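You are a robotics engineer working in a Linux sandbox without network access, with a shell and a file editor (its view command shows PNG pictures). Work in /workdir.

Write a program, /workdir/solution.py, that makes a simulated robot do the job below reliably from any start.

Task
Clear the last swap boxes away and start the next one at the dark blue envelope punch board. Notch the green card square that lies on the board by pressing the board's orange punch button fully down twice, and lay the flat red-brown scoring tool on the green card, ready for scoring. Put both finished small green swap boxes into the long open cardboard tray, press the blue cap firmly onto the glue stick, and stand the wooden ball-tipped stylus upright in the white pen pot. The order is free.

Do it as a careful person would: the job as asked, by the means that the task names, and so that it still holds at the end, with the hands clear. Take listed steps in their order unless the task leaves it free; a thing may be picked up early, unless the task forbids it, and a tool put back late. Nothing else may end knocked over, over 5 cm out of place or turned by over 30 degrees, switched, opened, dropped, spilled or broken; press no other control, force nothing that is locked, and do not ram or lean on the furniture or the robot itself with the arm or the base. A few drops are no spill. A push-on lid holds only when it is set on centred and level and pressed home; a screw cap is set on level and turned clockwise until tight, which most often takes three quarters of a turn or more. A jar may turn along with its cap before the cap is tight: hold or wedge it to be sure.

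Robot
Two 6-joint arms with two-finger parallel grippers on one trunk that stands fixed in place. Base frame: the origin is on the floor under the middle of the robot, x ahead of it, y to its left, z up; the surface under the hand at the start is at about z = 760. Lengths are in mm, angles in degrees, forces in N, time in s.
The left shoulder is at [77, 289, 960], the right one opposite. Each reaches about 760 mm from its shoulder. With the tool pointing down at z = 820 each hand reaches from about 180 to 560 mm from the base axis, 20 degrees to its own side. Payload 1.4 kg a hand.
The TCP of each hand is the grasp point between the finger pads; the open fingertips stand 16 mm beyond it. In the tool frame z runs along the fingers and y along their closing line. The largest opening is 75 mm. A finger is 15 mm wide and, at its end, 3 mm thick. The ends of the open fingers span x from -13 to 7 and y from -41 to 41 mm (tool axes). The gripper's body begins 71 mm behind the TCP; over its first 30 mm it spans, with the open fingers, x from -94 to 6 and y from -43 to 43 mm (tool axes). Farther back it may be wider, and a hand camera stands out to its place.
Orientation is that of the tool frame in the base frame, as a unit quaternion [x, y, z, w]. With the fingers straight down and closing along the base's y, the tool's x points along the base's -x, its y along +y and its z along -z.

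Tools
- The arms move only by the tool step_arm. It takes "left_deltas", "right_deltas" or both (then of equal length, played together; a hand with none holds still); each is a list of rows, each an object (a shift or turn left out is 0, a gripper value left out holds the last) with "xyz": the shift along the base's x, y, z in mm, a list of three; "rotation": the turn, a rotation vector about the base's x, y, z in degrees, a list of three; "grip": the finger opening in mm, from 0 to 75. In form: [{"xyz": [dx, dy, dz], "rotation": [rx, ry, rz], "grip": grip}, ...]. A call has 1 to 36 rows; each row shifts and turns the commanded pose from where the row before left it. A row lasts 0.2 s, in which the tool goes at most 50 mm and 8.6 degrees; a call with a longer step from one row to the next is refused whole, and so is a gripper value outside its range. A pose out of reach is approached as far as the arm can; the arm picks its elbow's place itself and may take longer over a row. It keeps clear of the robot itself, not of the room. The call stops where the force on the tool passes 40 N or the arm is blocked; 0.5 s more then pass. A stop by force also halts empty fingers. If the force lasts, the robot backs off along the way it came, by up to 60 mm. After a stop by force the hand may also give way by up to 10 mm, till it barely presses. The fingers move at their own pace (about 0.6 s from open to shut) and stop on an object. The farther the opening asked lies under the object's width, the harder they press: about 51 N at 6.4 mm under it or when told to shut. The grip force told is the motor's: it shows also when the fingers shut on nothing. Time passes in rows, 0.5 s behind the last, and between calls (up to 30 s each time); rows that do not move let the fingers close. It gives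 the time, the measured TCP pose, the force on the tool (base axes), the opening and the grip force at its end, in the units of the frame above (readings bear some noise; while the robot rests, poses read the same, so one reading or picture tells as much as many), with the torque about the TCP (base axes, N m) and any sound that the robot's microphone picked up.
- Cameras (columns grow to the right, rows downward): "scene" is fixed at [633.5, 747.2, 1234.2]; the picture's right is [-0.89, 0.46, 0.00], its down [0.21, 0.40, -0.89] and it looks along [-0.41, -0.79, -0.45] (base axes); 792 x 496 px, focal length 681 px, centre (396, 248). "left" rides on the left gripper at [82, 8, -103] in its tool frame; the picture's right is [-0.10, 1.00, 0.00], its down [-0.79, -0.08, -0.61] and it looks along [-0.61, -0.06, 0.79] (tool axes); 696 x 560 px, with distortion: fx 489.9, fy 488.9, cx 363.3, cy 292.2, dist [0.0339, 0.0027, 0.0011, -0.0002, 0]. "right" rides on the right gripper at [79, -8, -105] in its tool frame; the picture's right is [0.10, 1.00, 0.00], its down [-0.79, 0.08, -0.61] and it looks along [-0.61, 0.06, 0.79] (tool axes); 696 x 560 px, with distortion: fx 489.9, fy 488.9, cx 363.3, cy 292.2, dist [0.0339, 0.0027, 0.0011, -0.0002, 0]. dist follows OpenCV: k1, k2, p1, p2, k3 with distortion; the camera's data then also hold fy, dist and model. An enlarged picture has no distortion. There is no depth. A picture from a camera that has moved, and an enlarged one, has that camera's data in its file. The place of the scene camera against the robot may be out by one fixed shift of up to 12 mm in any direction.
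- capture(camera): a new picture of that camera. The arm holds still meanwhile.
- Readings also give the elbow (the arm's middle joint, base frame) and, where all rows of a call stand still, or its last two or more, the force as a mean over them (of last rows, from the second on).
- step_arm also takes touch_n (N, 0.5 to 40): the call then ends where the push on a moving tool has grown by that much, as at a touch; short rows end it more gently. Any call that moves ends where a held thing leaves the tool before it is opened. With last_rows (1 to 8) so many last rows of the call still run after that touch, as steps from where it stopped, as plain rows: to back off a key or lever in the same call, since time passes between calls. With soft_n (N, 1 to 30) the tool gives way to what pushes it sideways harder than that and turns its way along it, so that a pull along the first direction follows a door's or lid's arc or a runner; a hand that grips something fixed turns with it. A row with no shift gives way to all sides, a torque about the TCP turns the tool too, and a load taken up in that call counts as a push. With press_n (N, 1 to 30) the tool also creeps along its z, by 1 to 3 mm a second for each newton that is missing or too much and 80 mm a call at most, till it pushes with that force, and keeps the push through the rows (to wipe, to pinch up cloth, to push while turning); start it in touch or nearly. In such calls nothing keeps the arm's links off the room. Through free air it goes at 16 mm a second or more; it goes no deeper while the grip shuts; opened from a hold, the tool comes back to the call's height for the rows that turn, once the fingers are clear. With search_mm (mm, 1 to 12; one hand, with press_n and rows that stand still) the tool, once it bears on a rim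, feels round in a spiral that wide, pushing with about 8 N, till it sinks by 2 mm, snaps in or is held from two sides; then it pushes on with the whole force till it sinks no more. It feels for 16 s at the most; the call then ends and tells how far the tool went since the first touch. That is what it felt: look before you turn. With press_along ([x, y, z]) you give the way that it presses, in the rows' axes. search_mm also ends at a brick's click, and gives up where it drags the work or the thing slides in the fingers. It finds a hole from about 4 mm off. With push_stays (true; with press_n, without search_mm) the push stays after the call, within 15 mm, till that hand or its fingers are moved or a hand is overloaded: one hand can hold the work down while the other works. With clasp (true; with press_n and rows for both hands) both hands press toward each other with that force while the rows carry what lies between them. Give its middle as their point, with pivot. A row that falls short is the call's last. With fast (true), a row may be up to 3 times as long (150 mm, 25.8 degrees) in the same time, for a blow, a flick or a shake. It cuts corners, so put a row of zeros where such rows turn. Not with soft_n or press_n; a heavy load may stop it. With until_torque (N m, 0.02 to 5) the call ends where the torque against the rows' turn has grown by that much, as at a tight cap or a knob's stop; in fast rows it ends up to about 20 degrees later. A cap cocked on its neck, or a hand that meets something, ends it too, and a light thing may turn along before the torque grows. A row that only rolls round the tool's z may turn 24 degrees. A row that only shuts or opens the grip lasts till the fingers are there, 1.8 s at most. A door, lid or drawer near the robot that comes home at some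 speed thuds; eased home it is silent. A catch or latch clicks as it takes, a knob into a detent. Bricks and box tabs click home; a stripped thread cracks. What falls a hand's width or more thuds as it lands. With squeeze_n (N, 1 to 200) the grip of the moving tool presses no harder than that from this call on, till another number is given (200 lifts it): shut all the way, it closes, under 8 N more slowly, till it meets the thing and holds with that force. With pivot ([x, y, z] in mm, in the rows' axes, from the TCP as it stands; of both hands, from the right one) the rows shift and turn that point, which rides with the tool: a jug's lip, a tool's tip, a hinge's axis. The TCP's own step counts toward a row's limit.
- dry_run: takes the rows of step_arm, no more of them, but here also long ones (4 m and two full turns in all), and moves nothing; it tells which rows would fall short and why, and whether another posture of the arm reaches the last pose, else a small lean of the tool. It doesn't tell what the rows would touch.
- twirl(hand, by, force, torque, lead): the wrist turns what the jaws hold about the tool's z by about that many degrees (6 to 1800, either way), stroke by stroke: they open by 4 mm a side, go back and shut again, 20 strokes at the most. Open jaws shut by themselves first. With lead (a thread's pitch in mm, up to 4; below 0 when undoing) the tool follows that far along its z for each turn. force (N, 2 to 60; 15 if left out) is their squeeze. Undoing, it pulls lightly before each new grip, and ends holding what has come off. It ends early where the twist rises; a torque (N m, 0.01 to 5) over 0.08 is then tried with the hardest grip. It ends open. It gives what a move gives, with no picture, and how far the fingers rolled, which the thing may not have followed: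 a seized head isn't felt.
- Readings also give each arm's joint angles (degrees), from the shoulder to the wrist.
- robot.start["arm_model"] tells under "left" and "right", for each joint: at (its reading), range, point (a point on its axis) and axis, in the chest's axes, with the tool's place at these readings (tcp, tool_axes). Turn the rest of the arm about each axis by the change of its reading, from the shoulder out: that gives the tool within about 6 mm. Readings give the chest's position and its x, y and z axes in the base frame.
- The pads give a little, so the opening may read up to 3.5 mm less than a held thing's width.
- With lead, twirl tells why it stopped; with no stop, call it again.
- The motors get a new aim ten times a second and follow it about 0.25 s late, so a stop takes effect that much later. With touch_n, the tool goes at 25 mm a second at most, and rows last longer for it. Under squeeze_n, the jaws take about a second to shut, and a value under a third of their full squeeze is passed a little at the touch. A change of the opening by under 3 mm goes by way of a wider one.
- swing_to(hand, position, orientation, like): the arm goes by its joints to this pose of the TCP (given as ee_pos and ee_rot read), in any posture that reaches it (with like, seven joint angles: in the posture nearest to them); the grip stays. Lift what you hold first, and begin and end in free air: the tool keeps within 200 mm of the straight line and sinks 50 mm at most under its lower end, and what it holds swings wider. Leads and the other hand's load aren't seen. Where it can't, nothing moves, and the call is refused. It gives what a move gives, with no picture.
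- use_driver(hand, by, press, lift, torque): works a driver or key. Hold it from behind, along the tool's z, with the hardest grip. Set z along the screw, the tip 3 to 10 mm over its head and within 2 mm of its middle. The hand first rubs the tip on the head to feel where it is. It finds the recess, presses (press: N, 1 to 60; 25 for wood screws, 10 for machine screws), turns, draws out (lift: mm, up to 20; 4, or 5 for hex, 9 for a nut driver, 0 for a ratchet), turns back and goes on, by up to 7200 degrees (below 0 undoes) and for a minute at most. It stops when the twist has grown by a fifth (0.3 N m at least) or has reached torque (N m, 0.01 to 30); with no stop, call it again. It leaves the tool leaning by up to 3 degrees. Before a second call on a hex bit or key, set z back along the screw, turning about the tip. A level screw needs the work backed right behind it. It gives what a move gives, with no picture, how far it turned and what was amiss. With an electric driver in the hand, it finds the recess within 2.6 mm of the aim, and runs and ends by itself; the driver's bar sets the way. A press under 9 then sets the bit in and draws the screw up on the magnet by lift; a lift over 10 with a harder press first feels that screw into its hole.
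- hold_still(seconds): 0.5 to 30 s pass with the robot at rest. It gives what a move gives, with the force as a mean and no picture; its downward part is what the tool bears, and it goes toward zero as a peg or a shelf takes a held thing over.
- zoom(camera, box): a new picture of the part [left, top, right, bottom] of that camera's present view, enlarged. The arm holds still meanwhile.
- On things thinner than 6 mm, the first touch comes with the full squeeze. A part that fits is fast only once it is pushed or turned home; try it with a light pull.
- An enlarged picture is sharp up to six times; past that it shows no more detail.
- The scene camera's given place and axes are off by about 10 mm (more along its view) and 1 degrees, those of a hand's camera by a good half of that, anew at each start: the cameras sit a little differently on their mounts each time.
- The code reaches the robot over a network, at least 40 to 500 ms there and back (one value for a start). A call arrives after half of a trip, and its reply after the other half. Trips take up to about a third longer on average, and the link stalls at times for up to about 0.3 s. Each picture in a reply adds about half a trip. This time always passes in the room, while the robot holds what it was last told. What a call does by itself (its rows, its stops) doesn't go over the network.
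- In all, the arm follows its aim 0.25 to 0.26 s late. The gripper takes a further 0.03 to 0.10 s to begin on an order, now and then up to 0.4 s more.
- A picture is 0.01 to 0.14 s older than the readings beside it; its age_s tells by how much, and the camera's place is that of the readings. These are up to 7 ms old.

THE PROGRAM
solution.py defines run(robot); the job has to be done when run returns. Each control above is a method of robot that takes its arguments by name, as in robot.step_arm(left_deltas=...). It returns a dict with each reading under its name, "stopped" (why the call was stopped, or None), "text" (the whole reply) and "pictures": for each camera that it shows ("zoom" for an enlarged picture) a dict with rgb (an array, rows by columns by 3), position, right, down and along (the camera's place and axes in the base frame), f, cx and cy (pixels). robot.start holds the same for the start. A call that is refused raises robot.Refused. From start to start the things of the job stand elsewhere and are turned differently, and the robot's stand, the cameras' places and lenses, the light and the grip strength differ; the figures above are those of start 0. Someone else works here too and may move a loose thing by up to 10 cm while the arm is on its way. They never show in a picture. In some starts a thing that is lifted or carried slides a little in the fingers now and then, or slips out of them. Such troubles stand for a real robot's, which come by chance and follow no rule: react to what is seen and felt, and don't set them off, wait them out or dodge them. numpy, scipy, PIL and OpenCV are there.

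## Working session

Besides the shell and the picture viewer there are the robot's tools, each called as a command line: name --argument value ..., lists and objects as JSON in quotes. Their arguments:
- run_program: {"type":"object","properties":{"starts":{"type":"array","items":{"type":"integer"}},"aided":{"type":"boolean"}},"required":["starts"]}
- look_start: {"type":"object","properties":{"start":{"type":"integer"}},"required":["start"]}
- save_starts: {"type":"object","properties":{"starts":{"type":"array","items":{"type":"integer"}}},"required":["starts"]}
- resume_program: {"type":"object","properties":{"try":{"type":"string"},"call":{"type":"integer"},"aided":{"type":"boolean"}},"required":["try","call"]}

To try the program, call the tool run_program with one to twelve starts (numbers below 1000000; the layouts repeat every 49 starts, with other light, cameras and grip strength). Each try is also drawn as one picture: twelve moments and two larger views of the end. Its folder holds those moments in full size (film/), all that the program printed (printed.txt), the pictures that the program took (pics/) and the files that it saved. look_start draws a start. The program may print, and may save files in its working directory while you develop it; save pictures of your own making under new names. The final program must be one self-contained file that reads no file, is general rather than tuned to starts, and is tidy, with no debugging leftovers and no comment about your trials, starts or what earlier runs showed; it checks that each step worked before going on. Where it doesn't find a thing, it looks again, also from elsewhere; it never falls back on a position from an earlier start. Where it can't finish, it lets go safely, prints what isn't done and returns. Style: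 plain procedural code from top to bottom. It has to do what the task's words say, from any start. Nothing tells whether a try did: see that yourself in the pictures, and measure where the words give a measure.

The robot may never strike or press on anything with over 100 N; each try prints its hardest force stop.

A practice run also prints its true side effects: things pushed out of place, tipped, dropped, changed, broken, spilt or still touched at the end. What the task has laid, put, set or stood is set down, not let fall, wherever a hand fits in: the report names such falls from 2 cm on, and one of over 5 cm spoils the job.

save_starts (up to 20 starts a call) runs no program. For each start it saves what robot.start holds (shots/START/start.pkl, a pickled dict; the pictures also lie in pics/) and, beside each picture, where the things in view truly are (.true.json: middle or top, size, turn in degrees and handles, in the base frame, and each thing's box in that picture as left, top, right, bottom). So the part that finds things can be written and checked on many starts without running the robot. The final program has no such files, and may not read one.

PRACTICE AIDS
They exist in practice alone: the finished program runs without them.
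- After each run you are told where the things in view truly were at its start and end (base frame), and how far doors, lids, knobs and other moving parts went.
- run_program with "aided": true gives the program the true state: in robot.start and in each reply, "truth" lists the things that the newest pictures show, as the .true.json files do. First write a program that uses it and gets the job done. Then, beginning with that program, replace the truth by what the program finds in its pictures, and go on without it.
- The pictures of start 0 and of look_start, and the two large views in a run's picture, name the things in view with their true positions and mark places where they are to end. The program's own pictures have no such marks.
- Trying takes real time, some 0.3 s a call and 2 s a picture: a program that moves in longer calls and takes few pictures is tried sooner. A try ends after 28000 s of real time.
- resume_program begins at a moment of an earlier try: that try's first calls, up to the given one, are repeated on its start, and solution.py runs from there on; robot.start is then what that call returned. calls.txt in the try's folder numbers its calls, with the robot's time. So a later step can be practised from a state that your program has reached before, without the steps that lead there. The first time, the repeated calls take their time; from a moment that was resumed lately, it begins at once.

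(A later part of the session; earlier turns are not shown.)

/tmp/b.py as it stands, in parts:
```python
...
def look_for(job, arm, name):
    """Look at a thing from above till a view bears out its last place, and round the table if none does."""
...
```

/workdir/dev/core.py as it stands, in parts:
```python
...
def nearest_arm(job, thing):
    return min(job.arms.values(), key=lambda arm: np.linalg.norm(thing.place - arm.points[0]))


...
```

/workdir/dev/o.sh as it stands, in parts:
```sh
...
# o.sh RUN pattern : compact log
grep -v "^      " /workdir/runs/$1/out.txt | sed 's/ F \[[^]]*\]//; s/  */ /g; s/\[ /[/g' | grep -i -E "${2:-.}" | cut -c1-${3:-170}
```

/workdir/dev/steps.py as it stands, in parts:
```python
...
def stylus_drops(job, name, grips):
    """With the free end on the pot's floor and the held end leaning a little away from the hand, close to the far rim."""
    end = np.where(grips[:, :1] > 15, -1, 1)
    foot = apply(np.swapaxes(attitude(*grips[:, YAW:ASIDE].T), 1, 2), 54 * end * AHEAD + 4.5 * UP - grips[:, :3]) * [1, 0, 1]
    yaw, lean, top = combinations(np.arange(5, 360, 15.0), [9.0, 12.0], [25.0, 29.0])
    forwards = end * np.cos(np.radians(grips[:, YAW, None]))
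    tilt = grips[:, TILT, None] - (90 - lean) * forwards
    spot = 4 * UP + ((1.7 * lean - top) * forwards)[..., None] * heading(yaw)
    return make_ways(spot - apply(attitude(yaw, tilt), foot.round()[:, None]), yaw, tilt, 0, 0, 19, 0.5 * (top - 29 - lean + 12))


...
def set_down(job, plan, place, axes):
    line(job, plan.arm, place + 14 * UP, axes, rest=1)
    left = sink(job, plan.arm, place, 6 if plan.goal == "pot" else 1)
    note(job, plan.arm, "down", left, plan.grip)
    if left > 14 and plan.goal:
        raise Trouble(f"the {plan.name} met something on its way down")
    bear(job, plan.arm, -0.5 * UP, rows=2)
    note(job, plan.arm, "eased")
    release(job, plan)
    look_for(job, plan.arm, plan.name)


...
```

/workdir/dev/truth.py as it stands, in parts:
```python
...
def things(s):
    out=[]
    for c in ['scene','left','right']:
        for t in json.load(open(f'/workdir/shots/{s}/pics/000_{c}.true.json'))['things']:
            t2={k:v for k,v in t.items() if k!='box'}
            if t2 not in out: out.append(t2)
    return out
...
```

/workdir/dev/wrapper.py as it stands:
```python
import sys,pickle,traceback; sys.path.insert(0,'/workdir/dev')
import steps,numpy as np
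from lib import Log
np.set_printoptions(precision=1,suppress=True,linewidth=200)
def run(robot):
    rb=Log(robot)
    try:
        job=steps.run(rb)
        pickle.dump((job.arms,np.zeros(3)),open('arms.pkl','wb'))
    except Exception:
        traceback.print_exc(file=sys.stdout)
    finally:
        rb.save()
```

```bash
cd /workdir; for s in 30 79 128 19 21 23; do echo == $s; grep "^X" runs/053_start$s/out.txt | sed 's/  */ /g; s/\[ /[/g' | cut -c3-150; done; grep -v "^      \|^X" runs/053_start128/out.txt | sed 's/  */ /g; s/\[ /[/g' | cut -c1-190 | tail -n +3
```

```text
== 30
potest [0.6 0.8 760. ]
l tcp [8.8 2.7 869.6] tilt 62.5 o 7.6 Fz 1.7 | sty [19.2 1.1 837. ] lean 9 yaw 8 783.0 | pot [0. 0. 809.] 0
l tcp [8.2 1.2 861.1] tilt 61.9 o 7.6 Fz 2.5 | sty [18.6 0.3 828. ] lean 9 yaw 8 774.0 | pot [0. 0. 809.] 0
l tcp [8.1 1.3 853.2] tilt 61.3 o 7.6 Fz 0.6 | sty [17.8 0.8 820. ] lean 10 yaw 7 766.0 | pot [0. 0. 809.] 0
l tcp [10.8 0.6 850.4] tilt 61.5 o 7.6 Fz 1.6 | sty [20.8 -0.1 818. ] lean 10 yaw 7 763.0 | pot [0. 0. 809.] 0
l tcp [11.3 0.6 850.1] tilt 61.6 o 7.6 Fz 0.8 | sty [21.6 -0.7 818. ] lean 9 yaw 7 763.0 | pot [0. 0. 809.] 0
l tcp [12.8 0.5 850.1] tilt 61.9 o 7.6 Fz 1.5 | sty [23. -0.4 818. ] lean 9 yaw 7 763.0 | pot [0. 0. 809.] 0
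l tcp [13.9 0.6 850.8] tilt 62.4 o 7.6 Fz 2.2 | sty [24.4 -0.2 819. ] lean 9 yaw 7 764.0 | pot [0. 0. 809.] 0
l tcp [14. 0.6 850. ] tilt 62.6 o 7.6 Fz 2.0 | sty [24.4 -0.2 818. ] lean 8 yaw 7 763.0 | pot [0.8 -0.6 809. ] 0
l tcp [13.9 0.6 850. ] tilt 62.9 o 7.6 Fz 2.7 | sty [24.4 -0.2 818. ] lean 8 yaw 7 763.0 | pot [0.8 -0.6 809. ] 0
l tcp [13.8 0.6 849.9] tilt 63.4 o 7.6 Fz 2.7 | sty [25.8 0. 818. ] lean 8 yaw 7 763.0 | pot [1.4 0.2 809. ] 0
l tcp [13.6 0.5 849.8] tilt 63.8 o 7.6 Fz 1.9 | sty [25.8 0. 818. ] lean 7 yaw 8 763.0 | pot [1.4 0.2 809. ] 0
l tcp [13.7 1.2 850.4] tilt 64.1 o 7.6 Fz 0.1 | sty [25.8 0. 818. ] lean 7 yaw 8 763.0 | pot [1.4 0.2 809. ] 0
l tcp [13.7 1. 850.2] tilt 64.0 o 19.3 Fz 1.0 | sty [27.2 0.3 817. ] lean 9 yaw 7 763.0 | pot [1.4 0.2 809. ] 0
l tcp [13.8 0.7 897.8] tilt 64.2 o 19.3 Fz -2.9 | sty [27.2 0.3 817. ] lean 9 yaw 7 763.0 | pot [1.4 0.2 809. ] 0
l tcp [-137.5 4.8 1038.1] tilt 20.4 o 75.0 Fz -2.5 | sty [27.2 0.3 817. ] lean 9 yaw 7 763.0 | pot [1.4 0.2 809. ] 0
== 79
potest [-0.1 0.7 760. ]
l tcp [12. 1.2 870.1] tilt 63.4 o 7.5 Fz 2.7 | sty [22.5 -0.9 837. ] lean 8 yaw 10 783.0 | pot [0. 0. 809.] 0
l tcp [10.7 0.3 865.3] tilt 63.3 o 7.5 Fz 3.9 | sty [21.1 -1.2 832. ] lean 8 yaw 10 778.0 | pot [0. 0. 809.] 0
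l tcp [10.3 0.2 861.3] tilt 63.3 o 7.5 Fz 1.7 | sty [20.2 -0.6 828. ] lean 8 yaw 10 774.0 | pot [0. 0. 809.] 0
l tcp [10.4 -0. 858.3] tilt 63.3 o 7.5 Fz 2.8 | sty [21.1 -1.2 825. ] lean 8 yaw 9 771.0 | pot [0. 0. 809.] 0
l tcp [10.9 0.3 853.2] tilt 63.3 o 7.5 Fz 2.1 | sty [21.1 -1.2 820. ] lean 8 yaw 9 766.0 | pot [0. 0. 809.] 0
l tcp [11.1 0.7 850.7] tilt 63.5 o 7.5 Fz 2.1 | sty [21.1 -1.2 818. ] lean 8 yaw 9 763.0 | pot [0. 0. 809.] 0
l tcp [11.5 0.7 850.3] tilt 63.8 o 7.5 Fz 2.6 | sty [22.5 -0.9 818. ] lean 7 yaw 9 763.0 | pot [0. 0. 809.] 0
l tcp [12.2 0.6 850.2] tilt 64.2 o 7.5 Fz 2.7 | sty [23. -0.1 818. ] lean 7 yaw 10 763.0 | pot [0. 0. 809.] 0
l tcp [12.2 0.4 850. ] tilt 64.5 o 7.5 Fz 2.7 | sty [23.8 -0.7 818. ] lean 7 yaw 10 763.0 | pot [0. 0. 809.] 0
l tcp [11.8 0.7 849.9] tilt 64.9 o 7.5 Fz 2.2 | sty [23. -0.1 818. ] lean 6 yaw 10 763.0 | pot [1.4 0.3 809. ] 0
l tcp [11.6 0.5 849.9] tilt 65.2 o 7.5 Fz 3.2 | sty [23. -0.1 818. ] lean 6 yaw 10 763.0 | pot [1.4 0.3 809. ] 0
l tcp [11.9 0.8 851.2] tilt 65.4 o 7.5 Fz -1.5 | sty [23. -0.1 818. ] lean 6 yaw 10 763.0 | pot [1.4 0.3 809. ] 0
l tcp [11.9 0.3 850.8] tilt 65.4 o 19.4 Fz 0.9 | sty [26.4 1.2 817. ] lean 9 yaw 16 763.0 | pot [1.4 0.3 809. ] 0
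l tcp [12. 0.3 900. ] tilt 65.6 o 19.4 Fz -3.2 | sty [26.4 1.2 817. ] lean 9 yaw 16 763.0 | pot [1.4 0.3 809. ] 0
l tcp [-135.3 2.4 1038.7] tilt 20.1 o 74.9 Fz 3.4 | sty [26.4 1.2 817. ] lean 9 yaw 16 763.0 | pot [1.4 0.3 809. ] 0
== 128
potest [-1.1 0.2 760. ]
l tcp [12.2 1. 865.3] tilt 60.0 o 6.0 Fz 2.6 | sty [22.2 0.4 835. ] lean 11 yaw -7 780.0 | pot [0. 0. 809.] 0
l tcp [10.8 0.1 859.5] tilt 59.8 o 6.0 Fz 1.5 | sty [20.2 -0.7 829. ] lean 11 yaw -7 775.0 | pot [0. 0. 809.] 0
l tcp [11.4 0.3 854.7] tilt 59.7 o 6.0 Fz 1.2 | sty [20.2 -0.7 824. ] lean 11 yaw -7 770.0 | pot [0. 0. 809.] 0
l tcp [11.9 -0.5 852. ] tilt 59.8 o 6.0 Fz 1.8 | sty [21.6 -0.4 821. ] lean 11 yaw -7 767.0 | pot [0. 0. 809.] 0
l tcp [12.1 -0.5 848.7] tilt 59.9 o 6.0 Fz 2.6 | sty [21.6 -0.4 818. ] lean 11 yaw -7 763.0 | pot [0. 0. 809.] 0
l tcp [12.6 -0.2 848.4] tilt 60.4 o 6.0 Fz 1.8 | sty [22.5 -1. 818. ] lean 10 yaw -7 763.0 | pot [0. 0. 809.] 0
l tcp [13.4 -0.1 847.7] tilt 61.0 o 6.0 Fz 3.0 | sty [23.8 -0.7 818. ] lean 10 yaw -8 763.0 | pot [1.4 0.3 809. ] 0
l tcp [14.5 1.2 847.9] tilt 61.7 o 6.0 Fz 3.8 | sty [25.2 -0.5 818. ] lean 9 yaw -8 763.0 | pot [3.6 -0.1 809. ] 0
l tcp [14.9 0.2 848.7] tilt 62.0 o 6.0 Fz 1.4 | sty [25.2 -0.5 818. ] lean 9 yaw -8 764.0 | pot [3.6 -0.1 809. ] 0
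l tcp [14.8 0.8 848.5] tilt 61.9 o 18.4 Fz 0.9 | sty [29.4 0.3 817. ] lean 12 yaw -1 763.0 | pot [3.6 -0.1 809. ] 0
l tcp [15.8 1. 896.9] tilt 62.1 o 18.4 Fz -4.0 | sty [29.4 0.3 817. ] lean 12 yaw -1 763.0 | pot [3.6 -0.1 809. ] 0
l tcp [-137.2 3. 1034.4] tilt 20.1 o 74.6 Fz -2.1 | sty [29.4 0.3 817. ] lean 12 yaw -1 763.0 | pot [3.6 -0.1 809. ] 0
== 19
potest [1.6 -0. 760. ]
r tcp [15.7 0.7 866.9] tilt 63.0 o 7.1 Fz 2.4 | sty [22.5 0.3 832. ] lean 8 yaw 4 778.0 | pot [0. 0. 809.] 0
r tcp [14.8 0.4 863.3] tilt 63.0 o 7.1 Fz 1.8 | sty [21.2 -0.3 828. ] lean 8 yaw 4 774.0 | pot [0. 0. 809.] 0
r tcp [13.8 0.1 860.4] tilt 63.0 o 7.1 Fz 1.5 | sty [20.2 0.1 826. ] lean 8 yaw 3 771.0 | pot [0. 0. 809.] 0
r tcp [14.3 0.1 855.8] tilt 63.0 o 7.1 Fz 2.7 | sty [20.2 0.1 821. ] lean 8 yaw 3 766.0 | pot [0. 0. 809.] 0
r tcp [14.7 0.3 852.4] tilt 63.2 o 7.1 Fz 2.8 | sty [21.5 0.7 818. ] lean 8 yaw 3 763.0 | pot [0. 0. 809.] 0
r tcp [16.7 0.3 852.1] tilt 64.1 o 7.1 Fz 2.9 | sty [23.8 0.9 818. ] lean 7 yaw 2 763.0 | pot [2.2 0.3 809. ] 0
r tcp [17.4 0.6 852.1] tilt 64.8 o 7.1 Fz 3.5 | sty [25.6 0.3 818. ] lean 6 yaw 1 763.0 | pot [4.4 0.5 809. ] 0
r tcp [17.7 0.8 852.4] tilt 65.0 o 7.1 Fz 0.7 | sty [25.6 0.3 818. ] lean 6 yaw 1 763.0 | pot [4.4 0.5 809. ] 0
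r tcp [18.2 0.1 852.9] tilt 65.1 o 19.2 Fz 2.2 | sty [29.8 3. 817. ] lean 10 yaw 16 763.0 | pot [4.4 0.5 809. ] 0
r tcp [20.7 0.5 905.3] tilt 65.8 o 19.2 Fz -2.7 | sty [29.8 3. 817. ] lean 10 yaw 16 763.0 | pot [4.4 0.5 809. ] 0
r tcp [-78.7 -15.6 1029.9] tilt 9.8 o 75.1 Fz -2.1 | sty [29.8 3. 817. ] lean 10 yaw 16 763.0 | pot [4.4 0.5 809. ] 0
== 21
potest [-1.4 -0.2 760. ]
l tcp [8.4 2.3 868.6] tilt 63.1 o 7.3 Fz 2.1 | sty [18.9 2.6 835. ] lean 8 yaw -10 780.0 | pot [0. 0. 809.] 0
l tcp [8.3 2.5 863.6] tilt 62.9 o 7.3 Fz 2.4 | sty [18.4 1.8 830. ] lean 8 yaw -8 775.0 | pot [0. 0. 809.] 0
l tcp [8.8 -0.5 860.9] tilt 63.0 o 7.3 Fz 1.8 | sty [19.7 -1.6 827. ] lean 8 yaw -8 772.0 | pot [0. 0. 809.] 0
l tcp [9.3 -1.3 856.9] tilt 63.0 o 7.3 Fz 0.6 | sty [19.7 -1.6 823. ] lean 8 yaw -7 768.0 | pot [0. 0. 809.] 0
l tcp [8.8 -0.7 853.3] tilt 63.1 o 7.3 Fz 2.3 | sty [19.7 -1.6 819. ] lean 8 yaw -7 765.0 | pot [0. 0. 809.] 0
l tcp [8.7 -0.4 851.7] tilt 63.4 o 7.3 Fz 2.3 | sty [20.2 -0.8 818. ] lean 8 yaw -8 763.0 | pot [0. 0. 809.] 0
l tcp [9.9 -0.1 851.3] tilt 63.7 o 6.9 Fz 3.1 | sty [21.6 -0.5 818. ] lean 7 yaw -8 763.0 | pot [0. 0. 809.] 0
l tcp [11. 0.1 850.9] tilt 64.3 o 6.9 Fz 3.0 | sty [23. -0.3 818. ] lean 7 yaw -8 763.0 | pot [1.4 0.2 809. ] 0
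l tcp [10.8 0.2 850.9] tilt 65.0 o 7.1 Fz 3.2 | sty [23. -0.3 818. ] lean 6 yaw -9 763.0 | pot [2.2 -0.3 809. ] 0
l tcp [11. 0.1 852. ] tilt 65.1 o 7.1 Fz 0.0 | sty [23. -0.3 818. ] lean 6 yaw -9 763.0 | pot [2.2 -0.3 809. ] 0
l tcp [11.1 -0.1 851.6] tilt 65.0 o 19.3 Fz 1.0 | sty [27.4 -0.9 817. ] lean 11 yaw -9 763.0 | pot [2.2 -0.3 809. ] 0
l tcp [12.3 -0.1 898.5] tilt 64.8 o 19.3 Fz -2.5 | sty [27.4 -0.9 817. ] lean 11 yaw -9 763.0 | pot [2.2 -0.3 809. ] 0
l tcp [-168.1 -8.8 1012.7] tilt 30.5 o 74.9 Fz -1.4 | sty [27.4 -0.9 817. ] lean 11 yaw -9 763.0 | pot [2.2 -0.3 809. ] 0
== 23
potest [1.2 -0.9 760. ]
r tcp [9.8 0.8 871.3] tilt 62.9 o 6.5 Fz 2.2 | sty [15.3 2.6 830. ] lean 9 yaw -10 776.0 | pot [0. 0. 809.] 0
r tcp [10. 0.8 866.9] tilt 62.8 o 6.5 Fz 2.6 | sty [15.3 2.6 826. ] lean 9 yaw -10 771.0 | pot [0. 0. 809.] 0
r tcp [10.8 -0.4 862.4] tilt 62.8 o 6.5 Fz 2.7 | sty [15.6 1.2 821. ] lean 9 yaw -10 767.0 | pot [0. 0. 809.] 0
r tcp [10.6 -1.3 859.2] tilt 62.7 o 6.5 Fz 2.2 | sty [15.6 1.2 818. ] lean 9 yaw -10 764.0 | pot [0. 0. 809.] 0
r tcp [12.5 -0.9 858.4] tilt 63.5 o 6.5 Fz 3.4 | sty [17.8 0.9 818. ] lean 9 yaw -10 763.0 | pot [2.2 -0.3 809. ] 0
r tcp [14.3 -1.3 858. ] tilt 64.4 o 6.5 Fz 4.2 | sty [20.8 -0. 818. ] lean 8 yaw -10 763.0 | pot [4.4 -0.7 809. ] 0
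r tcp [14.5 -0.8 858.6] tilt 64.5 o 6.5 Fz 0.5 | sty [20.8 -0. 818. ] lean 8 yaw -10 763.0 | pot [4.4 -0.7 809. ] 0
r tcp [14.5 -0.8 858.5] tilt 64.5 o 18.5 Fz 0.5 | sty [27.4 -1.1 816. ] lean 15 yaw -11 763.0 | pot [4.4 -0.7 809. ] 0
r tcp [15.3 -0.7 910.1] tilt 64.8 o 18.5 Fz -2.9 | sty [27.4 -1.1 816. ] lean 15 yaw -11 763.0 | pot [4.4 -0.7 809. ] 0
r tcp [-96. 6.1 1056.3] tilt 10.1 o 74.8 Fz -3.9 | sty [27.4 -1.1 816. ] lean 15 yaw -11 763.0 | pot [4.4 -0.7 809. ] 0
129 r sighted stylus [477. -256.5 760. ] [2. -0.5 0. ] 0 0.84 [435.1 -264.7 840.2] F [-0.3 -1.3 0.1] o 23.6 
140 r at stylus 1.0288414648839534 [441.4 -264.2 778.5] F [2.8 0.6 4.1] o 23.6 
143 r shut stylus [-37.1 0. 17.5 0. 6. 0. 0. 23. -0.9] [441.7 -264.8 778.8] F [2.3 0.3 3.4] o 8.2 
147 r sighted card [384. 52.5 768.7] [0.5 0.5 0. ] 0 0.85 [397.8 -89.8 1011. ] F [-4.3 -2. -1.2] o 8.2 
156 r down -1.2686659111869858 [-36.1 0. 19.1 0. 6. 0. 0. 23. 0. ] [340.2 -60.2 785.8] F [0.7 0. 2.7] o 8.2 
157 r eased [340.6 -60.6 786.1] F [2.3 2.1 2.3] o 8.2 
162 r sighted stylus [364. -38.1 768. ] [-3.5 -1.5 1. ] 1 0.90 [336.5 -70.4 985.9] F [-4. -3.4 -1.1] o 74.9 
176 l sighted stylus [366. -35.6 768. ] [2. 2.5 0. ] 175 0.45 [325.6 -77.3 846.3] F [2.9 -5.7 0.3] o 23.0 
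181 l sighted stylus [364.5 -40.6 768. ] [-1.5 -5. 0. ] -174 0.93 [304.4 43.4 998.9] F [3. -3.9 1. ] o 75.0 
184 l sighted stylus [365. -39.1 768. ] [0.5 1.5 0. ] 0 0.93 [270.5 -19.6 998.9] F [-2.6 4.5 -2.9] o 75.0 
201 l at stylus -1.2780361208752993 [339.8 -64.6 785.3] F [1.3 -0.6 3.7] o 23.0 
204 l shut stylus [-35.5 0. 18.6 180. -18. 0. 0. 23. -0. ] [339.6 -64.9 785.2] F [1.2 -3.6 3.4] o 7.0 
206 l TROUBLE move_thing ['stylus'] stopped in row 5 (left hand): the held thing left the tool; the commanded pose is now the measured one [338.2 -61.9 839.9] F [-0.7 -0.4 0.2] o 0.0 stopped
246 r survey 
259 l sighted stylus [355. -37.5 768. ] [1. -0.5 0. ] 1 0.70 [371.9 7.7 848.6] F [-2.6 1.9 0.7] o 22.7 
271 l at stylus -1.6703478723640046 [365.7 -11.2 784.9] F [2.5 0.4 3.5] o 22.7 
274 l shut stylus [29.5 0. 18.6 0. -18. 0. 0. 23. -3. ] [365.6 -10.8 784.8] F [0.6 -0.3 2.3] o 6.7 
276 l TROUBLE move_thing ['stylus'] stopped in row 5 (left hand): the held thing left the tool; the commanded pose is now the measured one [365.2 -11.7 845.2] F [-0.9 -0.3 0.2] o 0.0 stopped
313 r survey 
327 l sighted stylus [365. -9. 768.] [1.5 0.5 0. ] 1 0.69 [380.8 36. 844.4] F [-4.5 2.8 2. ] o 24.9 
337 l at stylus -0.540542917534367 [376.1 18.1 786. ] F [1.3 -0.2 4.3] o 22.7 
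341 l shut stylus [29.5 0. 18.6 0. -18. 0. 0. 23. -3. ] [376.1 18.8 786. ] F [-1.6 0.7 2.8] o 6.0 
348 l sighted pot [399.5 -155. 760. ] [1. -0.5 0. ] 0 0.46 [253.9 -103.1 1021.7] F [-2.4 5.5 -4. ] o 6.0 
362 l down -1.466921039633121 [30. 0. 17.8 0. -18. 0. 0. 23. 0. ] [409.3 -167.2 847.9] F [-0.3 -0.2 3.8] o 6.0 
363 l eased [408.7 -168.1 848.7] F [2.3 -2.4 1.4] o 6.0 
```

```bash
cd /workdir; python - <<'E'
s=open('dev/steps.py').read()
def rep(a,b):
    global s
    assert s.count(a)==1,(a,s.count(a))
    s=s.replace(a,b)
rep("[9.0, 12.0], [25.0, 29.0]","[12.0, 14.0], [27.0, 30.0]")
rep("0.5 * (top - 29 - lean + 12)","0.6 * (top - lean - 15.5)")
rep('''    look_for(job, plan.arm, plan.name)
''','''    look_for(job, nearest_arm(job, job.things[plan.name]) if plan.goal == "pot" else plan.arm, plan.name)
''')
open('dev/steps.py','w').write(s)
E
cp dev/wrapper.py solution.py
```

```text
(no output)
```

run_program --starts '[128,71,69,72,81,100,110,121]'

```text
start 128: the program ran to its end; ended at 579 s after 360 calls; force stops 0; side effects: none; picture: runs/054_start128/film.png
truly, at the start (base frame, mm): orange punch button middle [449.0, 50.0, 787.0], slid to -0.0 (shut 0.0, open 8.0); swap box middle [599.0, 215.0, 773.0], turned -90.0 degrees; cardboard tray top [403.0, 324.0, 764.0], turned 166.0 degrees; swap box middle [599.0, 125.0, 773.0], turned -90.0 degrees; glue stick middle [599.0, 15.0, 804.0], turned -90.0 degrees; scoring tool middle [317.0, -255.0, 763.0], turned -167.0 degrees; card square middle [385.0, 50.0, 768.0]; ball stylus middle [472.0, -258.0, 764.0], turned 13.0 degrees; pen pot top [400.0, -156.0, 764.0], turned 116.0 degrees; pen pot middle [400.0, -156.0, 809.0], turned 116.0 degrees; envelope punch board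 middle [391.0, 49.0, 771.0], turned -90.0 degrees; cardboard tray middle [403.0, 324.0, 774.0], turned 166.0 degrees; glue stick cap middle [600.0, -70.0, 778.0], turned -90.0 degrees; circle punch lever middle [597.0, -276.0, 802.0], turned to -0.0 degrees (shut 0.0, open 7.0); circle punch middle [603.0, -275.0, 775.0], turned -86.0 degrees; card square middle [604.0, 386.0, 763.0]
truly, at the end (base frame, mm): orange punch button middle [450.0, 50.0, 787.0], slid to -0.0 (shut 0.0, open 8.0); swap box middle [451.0, 311.0, 773.0], turned -85.0 degrees; cardboard tray top [406.0, 324.0, 764.0], turned 166.0 degrees; swap box middle [366.0, 335.0, 773.0], turned -85.0 degrees; glue stick middle [599.0, 15.0, 804.0], turned -90.0 degrees; scoring tool middle [377.0, 48.0, 771.0], turned -123.0 degrees; card square middle [385.0, 50.0, 768.0]; ball stylus middle [420.0, -144.0, 816.0], turned -156.0 degrees; pen pot top [401.0, -154.0, 764.0], turned 118.0 degrees; pen pot middle [401.0, -154.0, 809.0], turned 118.0 degrees; cardboard tray middle [406.0, 324.0, 774.0], turned 166.0 degrees; envelope punch board middle [391.0, 49.0, 771.0], turned -90.0 degrees; circle punch lever middle [597.0, -276.0, 802.0], turned to -0.0 degrees (shut 0.0, open 7.0); circle punch middle [603.0, -275.0, 775.0], turned -86.0 degrees; heart punch lever middle [604.0, -385.0, 803.0], turned to -0.0 degrees (shut 0.0, open 7.0); glue stick cap middle [599.0, 15.0, 838.0], turned -99.0 degrees
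truly, parts that move: orange punch button slides from 0 (shut) to 8 (open) mm: -0 at the start, -0 to 8 on the way, -0 at the end; circle punch lever turns from 0 (shut) to 7 (open) degrees: -0 at the start, -0 to -0 on the way, -0 at the end; heart punch lever turns from 0 (shut) to 7 (open) degrees: -0 at the start, -0 to -0 on the way, -0 at the end; flower embosser lever turns from 0 (shut) to 7 (open) degrees: -0 at the start, -0 to -0 on the way, -0 at the end; kitchen scale tare button slides from 0 (shut) to 2 (open) mm: -0 at the start, -0 to -0 on the way, -0 at the end; green ink pad lid turns from 0 (shut) to 180 (open) degrees: -0 at the start, -0 to -0 on the way, -0 at the end
cal [383.6  52.5   0.  104.6] 0.59 [0.9 0.9 1.3] [9, 8]
cal [383.5  52.3  -0.  104.6] 0.61 [0.9 1.  1.3] [9, 9]
move thing: stopped in row 10 (left hand): the held thing left the tool; the commanded pose is now the measured one

start 71: the program ran to its end; ended at 530 s after 299 calls; force stops 1, the hardest at 40 N; side effects: none; picture: runs/054_start71/film.png
truly, at the start (base frame, mm): orange punch button middle [399.0, 0.0, 787.0], slid to -0.0 (shut 0.0, open 8.0); swap box middle [549.0, 165.0, 773.0], turned -90.0 degrees; cardboard tray top [305.0, 287.0, 764.0], turned 159.0 degrees; swap box middle [549.0, 75.0, 773.0], turned -90.0 degrees; glue stick middle [549.0, -35.0, 804.0], turned -90.0 degrees; scoring tool middle [249.0, -210.0, 763.0], turned -175.0 degrees; card square middle [335.0, 0.0, 768.0]; ball stylus middle [419.0, -341.0, 764.0], turned 60.0 degrees; pen pot top [398.0, -219.0, 764.0], turned -152.0 degrees; envelope punch board middle [341.0, -1.0, 771.0], turned -90.0 degrees; pen pot middle [398.0, -219.0, 809.0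], turned -152.0 degrees; cardboard tray middle [305.0, 287.0, 774.0], turned 159.0 degrees; glue stick cap middle [550.0, -120.0, 778.0], turned -90.0 degrees; circle punch lever middle [547.0, -326.0, 802.0], turned to -0.0 degrees (shut 0.0, open 7.0); card square middle [554.0, 336.0, 763.0]; circle punch middle [554.0, -325.0, 775.0], turned -86.0 degrees
truly, at the end (base frame, mm): orange punch button middle [400.0, 0.0, 787.0], slid to -0.0 (shut 0.0, open 8.0); swap box middle [346.0, 272.0, 773.0], turned 169.0 degrees; cardboard tray top [305.0, 287.0, 764.0], turned 159.0 degrees; swap box middle [265.0, 303.0, 773.0], turned -150.0 degrees; glue stick middle [550.0, -35.0, 804.0], turned -90.0 degrees; scoring tool middle [331.0, -1.0, 771.0], turned -108.0 degrees; card square middle [335.0, 0.0, 768.0]; ball stylus middle [426.0, -217.0, 817.0], turned 171.0 degrees; pen pot top [403.0, -218.0, 764.0], turned -152.0 degrees; pen pot middle [403.0, -218.0, 809.0], turned -152.0 degrees; cardboard tray middle [305.0, 287.0, 774.0], turned 159.0 degrees; circle punch lever middle [547.0, -326.0, 802.0], turned to -0.0 degrees (shut 0.0, open 7.0); envelope punch board middle [341.0, -1.0, 771.0], turned -90.0 degrees; glue stick cap middle [550.0, -35.0, 838.0], turned -61.0 degrees; circle punch middle [554.0, -325.0, 775.0], turned -86.0 degrees; card square middle [554.0, 336.0, 763.0]
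truly, parts that move: orange punch button slides from 0 (shut) to 8 (open) mm: -0 at the start, -0 to 8 on the way, -0 at the end; circle punch lever turns from 0 (shut) to 7 (open) degrees: -0 at the start, -0 to -0 on the way, -0 at the end; flower embosser lever turns from 0 (shut) to 7 (open) degrees: -0 at the start, -0 to -0 on the way, -0 at the end; heart punch lever turns from 0 (shut) to 7 (open) degrees: -0 at the start, -0 to -0 on the way, -0 at the end; kitchen scale tare button slides from 0 (shut) to 2 (open) mm: -0 at the start, -0 to -0 on the way, -0 at the end
cal [336.2  -1.7   0.  104.1] 0.76 [0.9 1.  1.1] [8, 9]
cal [336.3  -1.7   0.  104.1] 0.78 [0.9 0.9 1.1] [9, 9]
move thing: the fingers missed the stylus

start 69: the program ran to its end; ended at 523 s after 305 calls; force stops 0; side effects: none; picture: runs/054_start69/film.png
truly, at the start (base frame, mm): orange punch button middle [449.0, 50.0, 787.0], slid to -0.0 (shut 0.0, open 8.0); swap box middle [599.0, 215.0, 773.0], turned -90.0 degrees; cardboard tray top [389.0, 346.0, 764.0], turned -30.0 degrees; swap box middle [599.0, 125.0, 773.0], turned -90.0 degrees; glue stick middle [599.0, 15.0, 804.0], turned -90.0 degrees; scoring tool middle [383.0, -184.0, 763.0], turned 86.0 degrees; card square middle [385.0, 50.0, 768.0]; ball stylus middle [455.0, -316.0, 764.0], turned 34.0 degrees; pen pot top [490.0, -145.0, 764.0], turned -90.0 degrees; envelope punch board middle [391.0, 49.0, 771.0], turned -90.0 degrees; cardboard tray middle [389.0, 346.0, 774.0], turned -30.0 degrees; pen pot middle [490.0, -145.0, 809.0], turned -90.0 degrees; glue stick cap middle [600.0, -70.0, 778.0], turned -90.0 degrees; circle punch lever middle [597.0, -276.0, 802.0], turned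 to -0.0 degrees (shut 0.0, open 7.0); card square middle [604.0, 386.0, 763.0]; circle punch middle [603.0, -275.0, 775.0], turned -86.0 degrees
truly, at the end (base frame, mm): orange punch button middle [450.0, 50.0, 787.0], slid to -0.0 (shut 0.0, open 8.0); swap box middle [430.0, 324.0, 773.0], turned -89.0 degrees; cardboard tray top [392.0, 346.0, 764.0], turned -30.0 degrees; swap box middle [355.0, 366.0, 773.0], turned -90.0 degrees; glue stick middle [600.0, 15.0, 804.0], turned -90.0 degrees; scoring tool middle [386.0, 51.0, 771.0], turned -72.0 degrees; card square middle [391.0, 51.0, 768.0]; ball stylus middle [506.0, -154.0, 815.0], turned 157.0 degrees; pen pot top [490.0, -145.0, 764.0], turned -90.0 degrees; cardboard tray middle [392.0, 346.0, 774.0], turned -30.0 degrees; pen pot middle [490.0, -145.0, 809.0], turned -90.0 degrees; envelope punch board middle [391.0, 49.0, 771.0], turned -90.0 degrees; circle punch lever middle [597.0, -276.0, 802.0], turned to -0.0 degrees (shut 0.0, open 7.0); circle punch middle [603.0, -275.0, 775.0], turned -86.0 degrees; heart punch lever middle [604.0, -385.0, 803.0], turned to -0.0 degrees (shut 0.0, open 7.0); glue stick cap middle [600.0, 15.0, 838.0], turned -50.0 degrees
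truly, parts that move: orange punch button slides from 0 (shut) to 8 (open) mm: -0 at the start, -0 to 8 on the way, -0 at the end; circle punch lever turns from 0 (shut) to 7 (open) degrees: -0 at the start, -0 to -0 on the way, -0 at the end; heart punch lever turns from 0 (shut) to 7 (open) degrees: -0 at the start, -0 to -0 on the way, -0 at the end; flower embosser lever turns from 0 (shut) to 7 (open) degrees: -0 at the start, -0 to -0 on the way, -0 at the end; kitchen scale tare button slides from 0 (shut) to 2 (open) mm: -0 at the start, -0 to -0 on the way, -0 at the end
cal [385.8  47.6   0.1 104.4] 0.66 [1.2 1.3 1.5] [9, 9]
cal [386.1  47.5   0.1 104.4] 0.69 [1.2 1.3 1.4] [9, 9]

start 72: the program ran to its end; ended at 466 s after 296 calls; force stops 0; side effects: none; picture: runs/054_start72/film.png
truly, at the start (base frame, mm): orange punch button middle [399.0, 100.0, 787.0], slid to -0.0 (shut 0.0, open 8.0); swap box middle [549.0, 265.0, 773.0], turned -90.0 degrees; cardboard tray top [354.0, 464.0, 764.0], turned 125.0 degrees; swap box middle [549.0, 175.0, 773.0], turned -90.0 degrees; glue stick middle [549.0, 65.0, 804.0], turned -90.0 degrees; scoring tool middle [245.0, -155.0, 763.0], turned 159.0 degrees; card square middle [335.0, 100.0, 768.0]; ball stylus middle [327.0, -296.0, 764.0], turned -144.0 degrees; pen pot top [440.0, -95.0, 764.0], turned -90.0 degrees; pen pot middle [440.0, -95.0, 809.0], turned -90.0 degrees; envelope punch board middle [341.0, 99.0, 771.0], turned -90.0 degrees; glue stick cap middle [550.0, -20.0, 778.0], turned -90.0 degrees; circle punch lever middle [547.0, -226.0, 802.0], turned to -0.0 degrees (shut 0.0, open 7.0); cardboard tray middle [354.0, 464.0, 774.0], turned 125.0 degrees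; circle punch middle [554.0, -225.0, 775.0], turned -86.0 degrees; heart punch lever middle [554.0, -334.0, 803.0], turned to -0.0 degrees (shut 0.0, open 7.0)
truly, at the end (base frame, mm): orange punch button middle [400.0, 100.0, 787.0], slid to -0.0 (shut 0.0, open 8.0); swap box middle [330.0, 501.0, 773.0], turned 15.0 degrees; cardboard tray top [354.0, 464.0, 764.0], turned 125.0 degrees; swap box middle [380.0, 427.0, 773.0], turned -155.0 degrees; glue stick middle [549.0, 65.0, 804.0], turned -90.0 degrees; scoring tool middle [336.0, 100.0, 771.0], turned -122.0 degrees; card square middle [340.0, 96.0, 768.0]; ball stylus middle [460.0, -84.0, 816.0], turned -147.0 degrees; pen pot top [441.0, -95.0, 764.0], turned -91.0 degrees; envelope punch board middle [341.0, 99.0, 771.0], turned -90.0 degrees; pen pot middle [441.0, -95.0, 809.0], turned -91.0 degrees; circle punch lever middle [547.0, -226.0, 802.0], turned to -0.0 degrees (shut 0.0, open 7.0); heart punch lever middle [554.0, -334.0, 803.0], turned to -0.0 degrees (shut 0.0, open 7.0); cardboard tray middle [354.0, 464.0, 774.0], turned 125.0 degrees; glue stick cap middle [549.0, 65.0, 838.0], turned -90.0 degrees; circle punch middle [554.0, -225.0, 775.0], turned -86.0 degrees
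truly, parts that move: orange punch button slides from 0 (shut) to 8 (open) mm: -0 at the start, -0 to 8 on the way, -0 at the end; circle punch lever turns from 0 (shut) to 7 (open) degrees: -0 at the start, -0 to -0 on the way, -0 at the end; heart punch lever turns from 0 (shut) to 7 (open) degrees: -0 at the start, -0 to -0 on the way, -0 at the end; flower embosser lever turns from 0 (shut) to 7 (open) degrees: -0 at the start, -0 to -0 on the way, -0 at the end; kitchen scale tare button slides from 0 (shut) to 2 (open) mm: -0 at the start, -0 to -0 on the way, -0 at the end; green ink pad lid turns from 0 (shut) to 180 (open) degrees: -0 at the start, -0 to -0 on the way, -0 at the end
cal [335.  102.5  -0.2 104.3] 0.56 [0.8 0.9 1. ] [9, 9]
cal [335.  102.5  -0.2 104.3] 0.56 [0.8 0.9 1. ] [9, 9]
move thing: the fingers missed the tool

start 81: the program ran to its end; ended at 466 s after 278 calls; force stops 0; side effects: none; picture: runs/054_start81/film.png
truly, at the start (base frame, mm): orange punch button middle [349.0, 100.0, 787.0], slid to -0.0 (shut 0.0, open 8.0); swap box middle [499.0, 265.0, 773.0], turned -90.0 degrees; cardboard tray top [292.0, 386.0, 764.0], turned -110.0 degrees; swap box middle [499.0, 175.0, 773.0], turned -90.0 degrees; glue stick middle [499.0, 65.0, 804.0], turned -90.0 degrees; scoring tool middle [255.0, -160.0, 763.0], turned -161.0 degrees; card square middle [285.0, 100.0, 768.0]; ball stylus middle [377.0, -328.0, 764.0], turned 54.0 degrees; pen pot top [390.0, -95.0, 764.0], turned -90.0 degrees; envelope punch board middle [291.0, 99.0, 771.0], turned -90.0 degrees; cardboard tray middle [292.0, 386.0, 774.0], turned -110.0 degrees; pen pot middle [390.0, -95.0, 809.0], turned -90.0 degrees; card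 square middle [504.0, 436.0, 763.0]; circle punch lever middle [497.0, -226.0, 802.0], turned to -0.0 degrees (shut 0.0, open 7.0); glue stick cap middle [500.0, -20.0, 778.0], turned -90.0 degrees; grid paper pad middle [599.0, 85.0, 762.0], turned -86.0 degrees
truly, at the end (base frame, mm): orange punch button middle [350.0, 100.0, 787.0], slid to -0.0 (shut 0.0, open 8.0); swap box middle [301.0, 431.0, 773.0], turned -30.0 degrees; swap box middle [274.0, 345.0, 773.0], turned -71.0 degrees; glue stick middle [500.0, 64.0, 804.0], turned -91.0 degrees; scoring tool middle [280.0, 100.0, 771.0], turned -113.0 degrees; card square middle [285.0, 100.0, 768.0]; ball stylus middle [409.0, -82.0, 816.0], turned -155.0 degrees; pen pot top [390.0, -95.0, 764.0], turned -90.0 degrees; pen pot middle [390.0, -95.0, 809.0], turned -90.0 degrees; envelope punch board middle [291.0, 99.0, 771.0], turned -90.0 degrees; circle punch lever middle [497.0, -226.0, 802.0], turned to -0.0 degrees (shut 0.0, open 7.0); cardboard tray middle [287.0, 388.0, 774.0], turned -110.0 degrees; heart punch lever middle [504.0, -335.0, 803.0], turned to -0.0 degrees (shut 0.0, open 7.0); glue stick cap middle [500.0, 64.0, 838.0], turned -89.0 degrees; circle punch middle [503.0, -225.0, 775.0], turned -86.0 degrees; heart punch middle [508.0, -335.0, 775.0], turned -95.0 degrees
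truly, parts that move: orange punch button slides from 0 (shut) to 8 (open) mm: -0 at the start, -0 to 8 on the way, -0 at the end; circle punch lever turns from 0 (shut) to 7 (open) degrees: -0 at the start, -0 to -0 on the way, -0 at the end; flower embosser lever turns from 0 (shut) to 7 (open) degrees: -0 at the start, -0 to -0 on the way, -0 at the end; heart punch lever turns from 0 (shut) to 7 (open) degrees: -0 at the start, -0 to -0 on the way, -0 at the end; kitchen scale tare button slides from 0 (shut) to 2 (open) mm: -0 at the start, -0 to -0 on the way, -0 at the end
cal [286.2 100.1   0.  104.2] 0.56 [0.9 1.2 1.5] [9, 9]
cal [286.3 100.1   0.  104.2] 0.56 [0.9 1.3 1.5] [9, 9]

start 100: the program ran to its end; ended at 523 s after 320 calls; force stops 1, the hardest at 40 N; side effects: none; picture: runs/054_start100/film.png
truly, at the start (base frame, mm): orange punch button middle [399.0, 0.0, 787.0], slid to -0.0 (shut 0.0, open 8.0); swap box middle [549.0, 165.0, 773.0], turned -90.0 degrees; swap box middle [549.0, 75.0, 773.0], turned -90.0 degrees; glue stick middle [549.0, -35.0, 804.0], turned -90.0 degrees; scoring tool middle [300.0, -249.0, 763.0], turned 136.0 degrees; card square middle [335.0, 0.0, 768.0]; ball stylus middle [395.0, -406.0, 764.0], turned -166.0 degrees; pen pot top [440.0, -195.0, 764.0], turned -90.0 degrees; envelope punch board middle [341.0, -1.0, 771.0], turned -90.0 degrees; cardboard tray middle [301.0, 285.0, 774.0], turned -101.0 degrees; pen pot middle [440.0, -195.0, 809.0], turned -90.0 degrees; glue stick cap middle [550.0, -120.0, 778.0], turned -90.0 degrees; circle punch lever middle [547.0, -326.0, 802.0], turned to -0.0 degrees (shut 0.0, open 7.0); card square middle [554.0, 336.0, 763.0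]; circle punch middle [553.0, -325.0, 775.0], turned -86.0 degrees; grid paper pad middle [649.0, -15.0, 762.0], turned -86.0 degrees
truly, at the end (base frame, mm): orange punch button middle [400.0, 0.0, 787.0], slid to -0.0 (shut 0.0, open 8.0); swap box middle [308.0, 326.0, 773.0], turned -50.0 degrees; swap box middle [293.0, 242.0, 773.0], turned -141.0 degrees; glue stick middle [549.0, -35.0, 804.0], turned -90.0 degrees; scoring tool middle [326.0, -16.0, 771.0], turned -106.0 degrees; card square middle [331.0, -13.0, 768.0]; ball stylus middle [467.0, -185.0, 817.0], turned -155.0 degrees; pen pot top [445.0, -193.0, 764.0], turned -88.0 degrees; cardboard tray middle [302.0, 285.0, 774.0], turned -100.0 degrees; pen pot middle [445.0, -193.0, 809.0], turned -88.0 degrees; circle punch lever middle [547.0, -326.0, 802.0], turned to -0.0 degrees (shut 0.0, open 7.0); envelope punch board middle [341.0, -1.0, 771.0], turned -90.0 degrees; glue stick cap middle [549.0, -35.0, 838.0], turned -49.0 degrees; card square middle [554.0, 336.0, 763.0]; circle punch middle [553.0, -325.0, 775.0], turned -86.0 degrees; heart punch lever middle [554.0, -435.0, 803.0], turned to -0.0 degrees (shut 0.0, open 7.0)
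truly, parts that move: orange punch button slides from 0 (shut) to 8 (open) mm: -0 at the start, -0 to 8 on the way, -0 at the end; circle punch lever turns from 0 (shut) to 7 (open) degrees: -0 at the start, -0 to -0 on the way, -0 at the end; heart punch lever turns from 0 (shut) to 7 (open) degrees: -0 at the start, -0 to -0 on the way, -0 at the end; flower embosser lever turns from 0 (shut) to 7 (open) degrees: -0 at the start, -0 to -0 on the way, -0 at the end; kitchen scale tare button slides from 0 (shut) to 2 (open) mm: -0 at the start, -0 to -0 on the way, -0 at the end; green ink pad lid turns from 0 (shut) to 180 (open) degrees: -0 at the start, -0 to -0 on the way, -0 at the end
cal [334.9  -3.4  -0.3 104.4] 0.63 [0.9 1.  1.6] [9, 9]
cal [335.2  -3.4  -0.3 104.4] 0.62 [0.9 1.1 1.5] [9, 9]

start 110: the program ran to its end; ended at 468 s after 281 calls; force stops 0; side effects: none; picture: runs/054_start110/film.png
truly, at the start (base frame, mm): orange punch button middle [399.0, 50.0, 787.0], slid to -0.0 (shut 0.0, open 8.0); swap box middle [549.0, 215.0, 773.0], turned -90.0 degrees; cardboard tray top [307.0, 309.0, 764.0], turned 141.0 degrees; swap box middle [549.0, 125.0, 773.0], turned -90.0 degrees; glue stick middle [549.0, 15.0, 804.0], turned -90.0 degrees; scoring tool middle [248.0, -163.0, 763.0], turned 127.0 degrees; card square middle [335.0, 50.0, 768.0]; ball stylus middle [335.0, -303.0, 764.0], turned 19.0 degrees; pen pot top [440.0, -145.0, 764.0], turned -90.0 degrees; pen pot middle [440.0, -145.0, 809.0], turned -90.0 degrees; envelope punch board middle [341.0, 49.0, 771.0], turned -90.0 degrees; cardboard tray middle [307.0, 309.0, 774.0], turned 141.0 degrees; glue stick cap middle [550.0, -70.0, 778.0],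 turned -90.0 degrees; circle punch lever middle [547.0, -276.0, 802.0], turned to -0.0 degrees (shut 0.0, open 7.0); circle punch middle [553.0, -275.0, 775.0], turned -86.0 degrees; heart punch lever middle [554.0, -385.0, 803.0], turned to -0.0 degrees (shut 0.0, open 7.0)
truly, at the end (base frame, mm): orange punch button middle [400.0, 50.0, 787.0], slid to -0.0 (shut 0.0, open 8.0); swap box middle [339.0, 282.0, 773.0], turned -99.0 degrees; cardboard tray top [308.0, 308.0, 764.0], turned 142.0 degrees; swap box middle [271.0, 336.0, 773.0], turned -48.0 degrees; glue stick middle [549.0, 14.0, 804.0], turned -90.0 degrees; scoring tool middle [329.0, 52.0, 771.0], turned 119.0 degrees; card square middle [335.0, 50.0, 768.0]; ball stylus middle [465.0, -134.0, 817.0], turned 20.0 degrees; pen pot top [443.0, -144.0, 764.0], turned -90.0 degrees; cardboard tray middle [308.0, 308.0, 774.0], turned 142.0 degrees; pen pot middle [443.0, -144.0, 809.0], turned -90.0 degrees; envelope punch board middle [341.0, 49.0, 771.0], turned -90.0 degrees; circle punch lever middle [547.0, -276.0, 802.0], turned to -0.0 degrees (shut 0.0, open 7.0); circle punch middle [553.0, -275.0, 775.0], turned -86.0 degrees; heart punch lever middle [554.0, -385.0, 803.0], turned to -0.0 degrees (shut 0.0, open 7.0); glue stick cap middle [549.0, 14.0, 838.0], turned -88.0 degrees
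truly, parts that move: orange punch button slides from 0 (shut) to 8 (open) mm: -0 at the start, -0 to 8 on the way, -0 at the end; circle punch lever turns from 0 (shut) to 7 (open) degrees: -0 at the start, -0 to -0 on the way, -0 at the end; heart punch lever turns from 0 (shut) to 7 (open) degrees: -0 at the start, -0 to -0 on the way, -0 at the end; flower embosser lever turns from 0 (shut) to 7 (open) degrees: -0 at the start, -0 to -0 on the way, -0 at the end; kitchen scale tare button slides from 0 (shut) to 2 (open) mm: -0 at the start, -0 to -0 on the way, -0 at the end
cal [336.4  46.7   0.1 104.4] 0.47 [0.9 0.9 1.4] [9, 9]
cal [336.5  46.7   0.1 104.4] 0.47 [0.9 0.9 1.4] [9, 9]

start 121: the program ran to its end; ended at 492 s after 284 calls; force stops 0; side effects: none; picture: runs/054_start121/film.png
truly, at the start (base frame, mm): orange punch button middle [399.0, 100.0, 787.0], slid to -0.0 (shut 0.0, open 8.0); swap box middle [549.0, 265.0, 773.0], turned -90.0 degrees; cardboard tray top [354.0, 464.0, 764.0], turned 125.0 degrees; swap box middle [549.0, 175.0, 773.0], turned -90.0 degrees; glue stick middle [549.0, 65.0, 804.0], turned -90.0 degrees; scoring tool middle [245.0, -155.0, 763.0], turned 159.0 degrees; card square middle [335.0, 100.0, 768.0]; ball stylus middle [327.0, -296.0, 764.0], turned -144.0 degrees; pen pot top [440.0, -95.0, 764.0], turned -90.0 degrees; envelope punch board middle [341.0, 99.0, 771.0], turned -90.0 degrees; pen pot middle [440.0, -95.0, 809.0], turned -90.0 degrees; cardboard tray middle [354.0, 464.0, 774.0], turned 125.0 degrees; glue stick cap middle [550.0, -20.0, 778.0], turned -90.0 degrees; circle punch lever middle [547.0, -226.0, 802.0], turned to -0.0 degrees (shut 0.0, open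 7.0); card square middle [554.0, 436.0, 763.0]; grid paper pad middle [649.0, 85.0, 762.0], turned -86.0 degrees
truly, at the end (base frame, mm): orange punch button middle [400.0, 100.0, 787.0], slid to -0.0 (shut 0.0, open 8.0); swap box middle [326.0, 500.0, 773.0], turned 14.0 degrees; cardboard tray top [354.0, 464.0, 764.0], turned 125.0 degrees; swap box middle [378.0, 424.0, 773.0], turned -156.0 degrees; glue stick middle [548.0, 66.0, 804.0], turned -91.0 degrees; scoring tool middle [327.0, 103.0, 771.0], turned 109.0 degrees; card square middle [335.0, 100.0, 768.0]; ball stylus middle [461.0, -82.0, 817.0], turned -160.0 degrees; pen pot top [441.0, -94.0, 764.0], turned -90.0 degrees; envelope punch board middle [341.0, 99.0, 771.0], turned -90.0 degrees; pen pot middle [441.0, -94.0, 809.0], turned -90.0 degrees; circle punch lever middle [547.0, -226.0, 802.0], turned to -0.0 degrees (shut 0.0, open 7.0); cardboard tray middle [354.0, 464.0, 774.0], turned 125.0 degrees; heart punch lever middle [554.0, -335.0, 803.0], turned to -0.0 degrees (shut 0.0, open 7.0); glue stick cap middle [548.0, 66.0, 838.0], turned -81.0 degrees; circle punch middle [553.0, -225.0, 775.0], turned -86.0 degrees
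truly, parts that move: orange punch button slides from 0 (shut) to 8 (open) mm: -0 at the start, -0 to 8 on the way, -0 at the end; circle punch lever turns from 0 (shut) to 7 (open) degrees: -0 at the start, -0 to -0 on the way, -0 at the end; heart punch lever turns from 0 (shut) to 7 (open) degrees: -0 at the start, -0 to -0 on the way, -0 at the end; flower embosser lever turns from 0 (shut) to 7 (open) degrees: -0 at the start, -0 to -0 on the way, -0 at the end; kitchen scale tare button slides from 0 (shut) to 2 (open) mm: -0 at the start, -0 to -0 on the way, -0 at the end; red ink pad lid turns from 0 (shut) to 180 (open) degrees: -0 at the start, -0 to -0 on the way, -0 at the end
cal [335.2 101.7  -0.2 104.3] 0.63 [1.1 1.3 1.4] [9, 9]
cal [335.2 101.8  -0.2 104.3] 0.62 [1.1 1.2 1.4] [9, 9]
move thing: the fingers missed the second box
```

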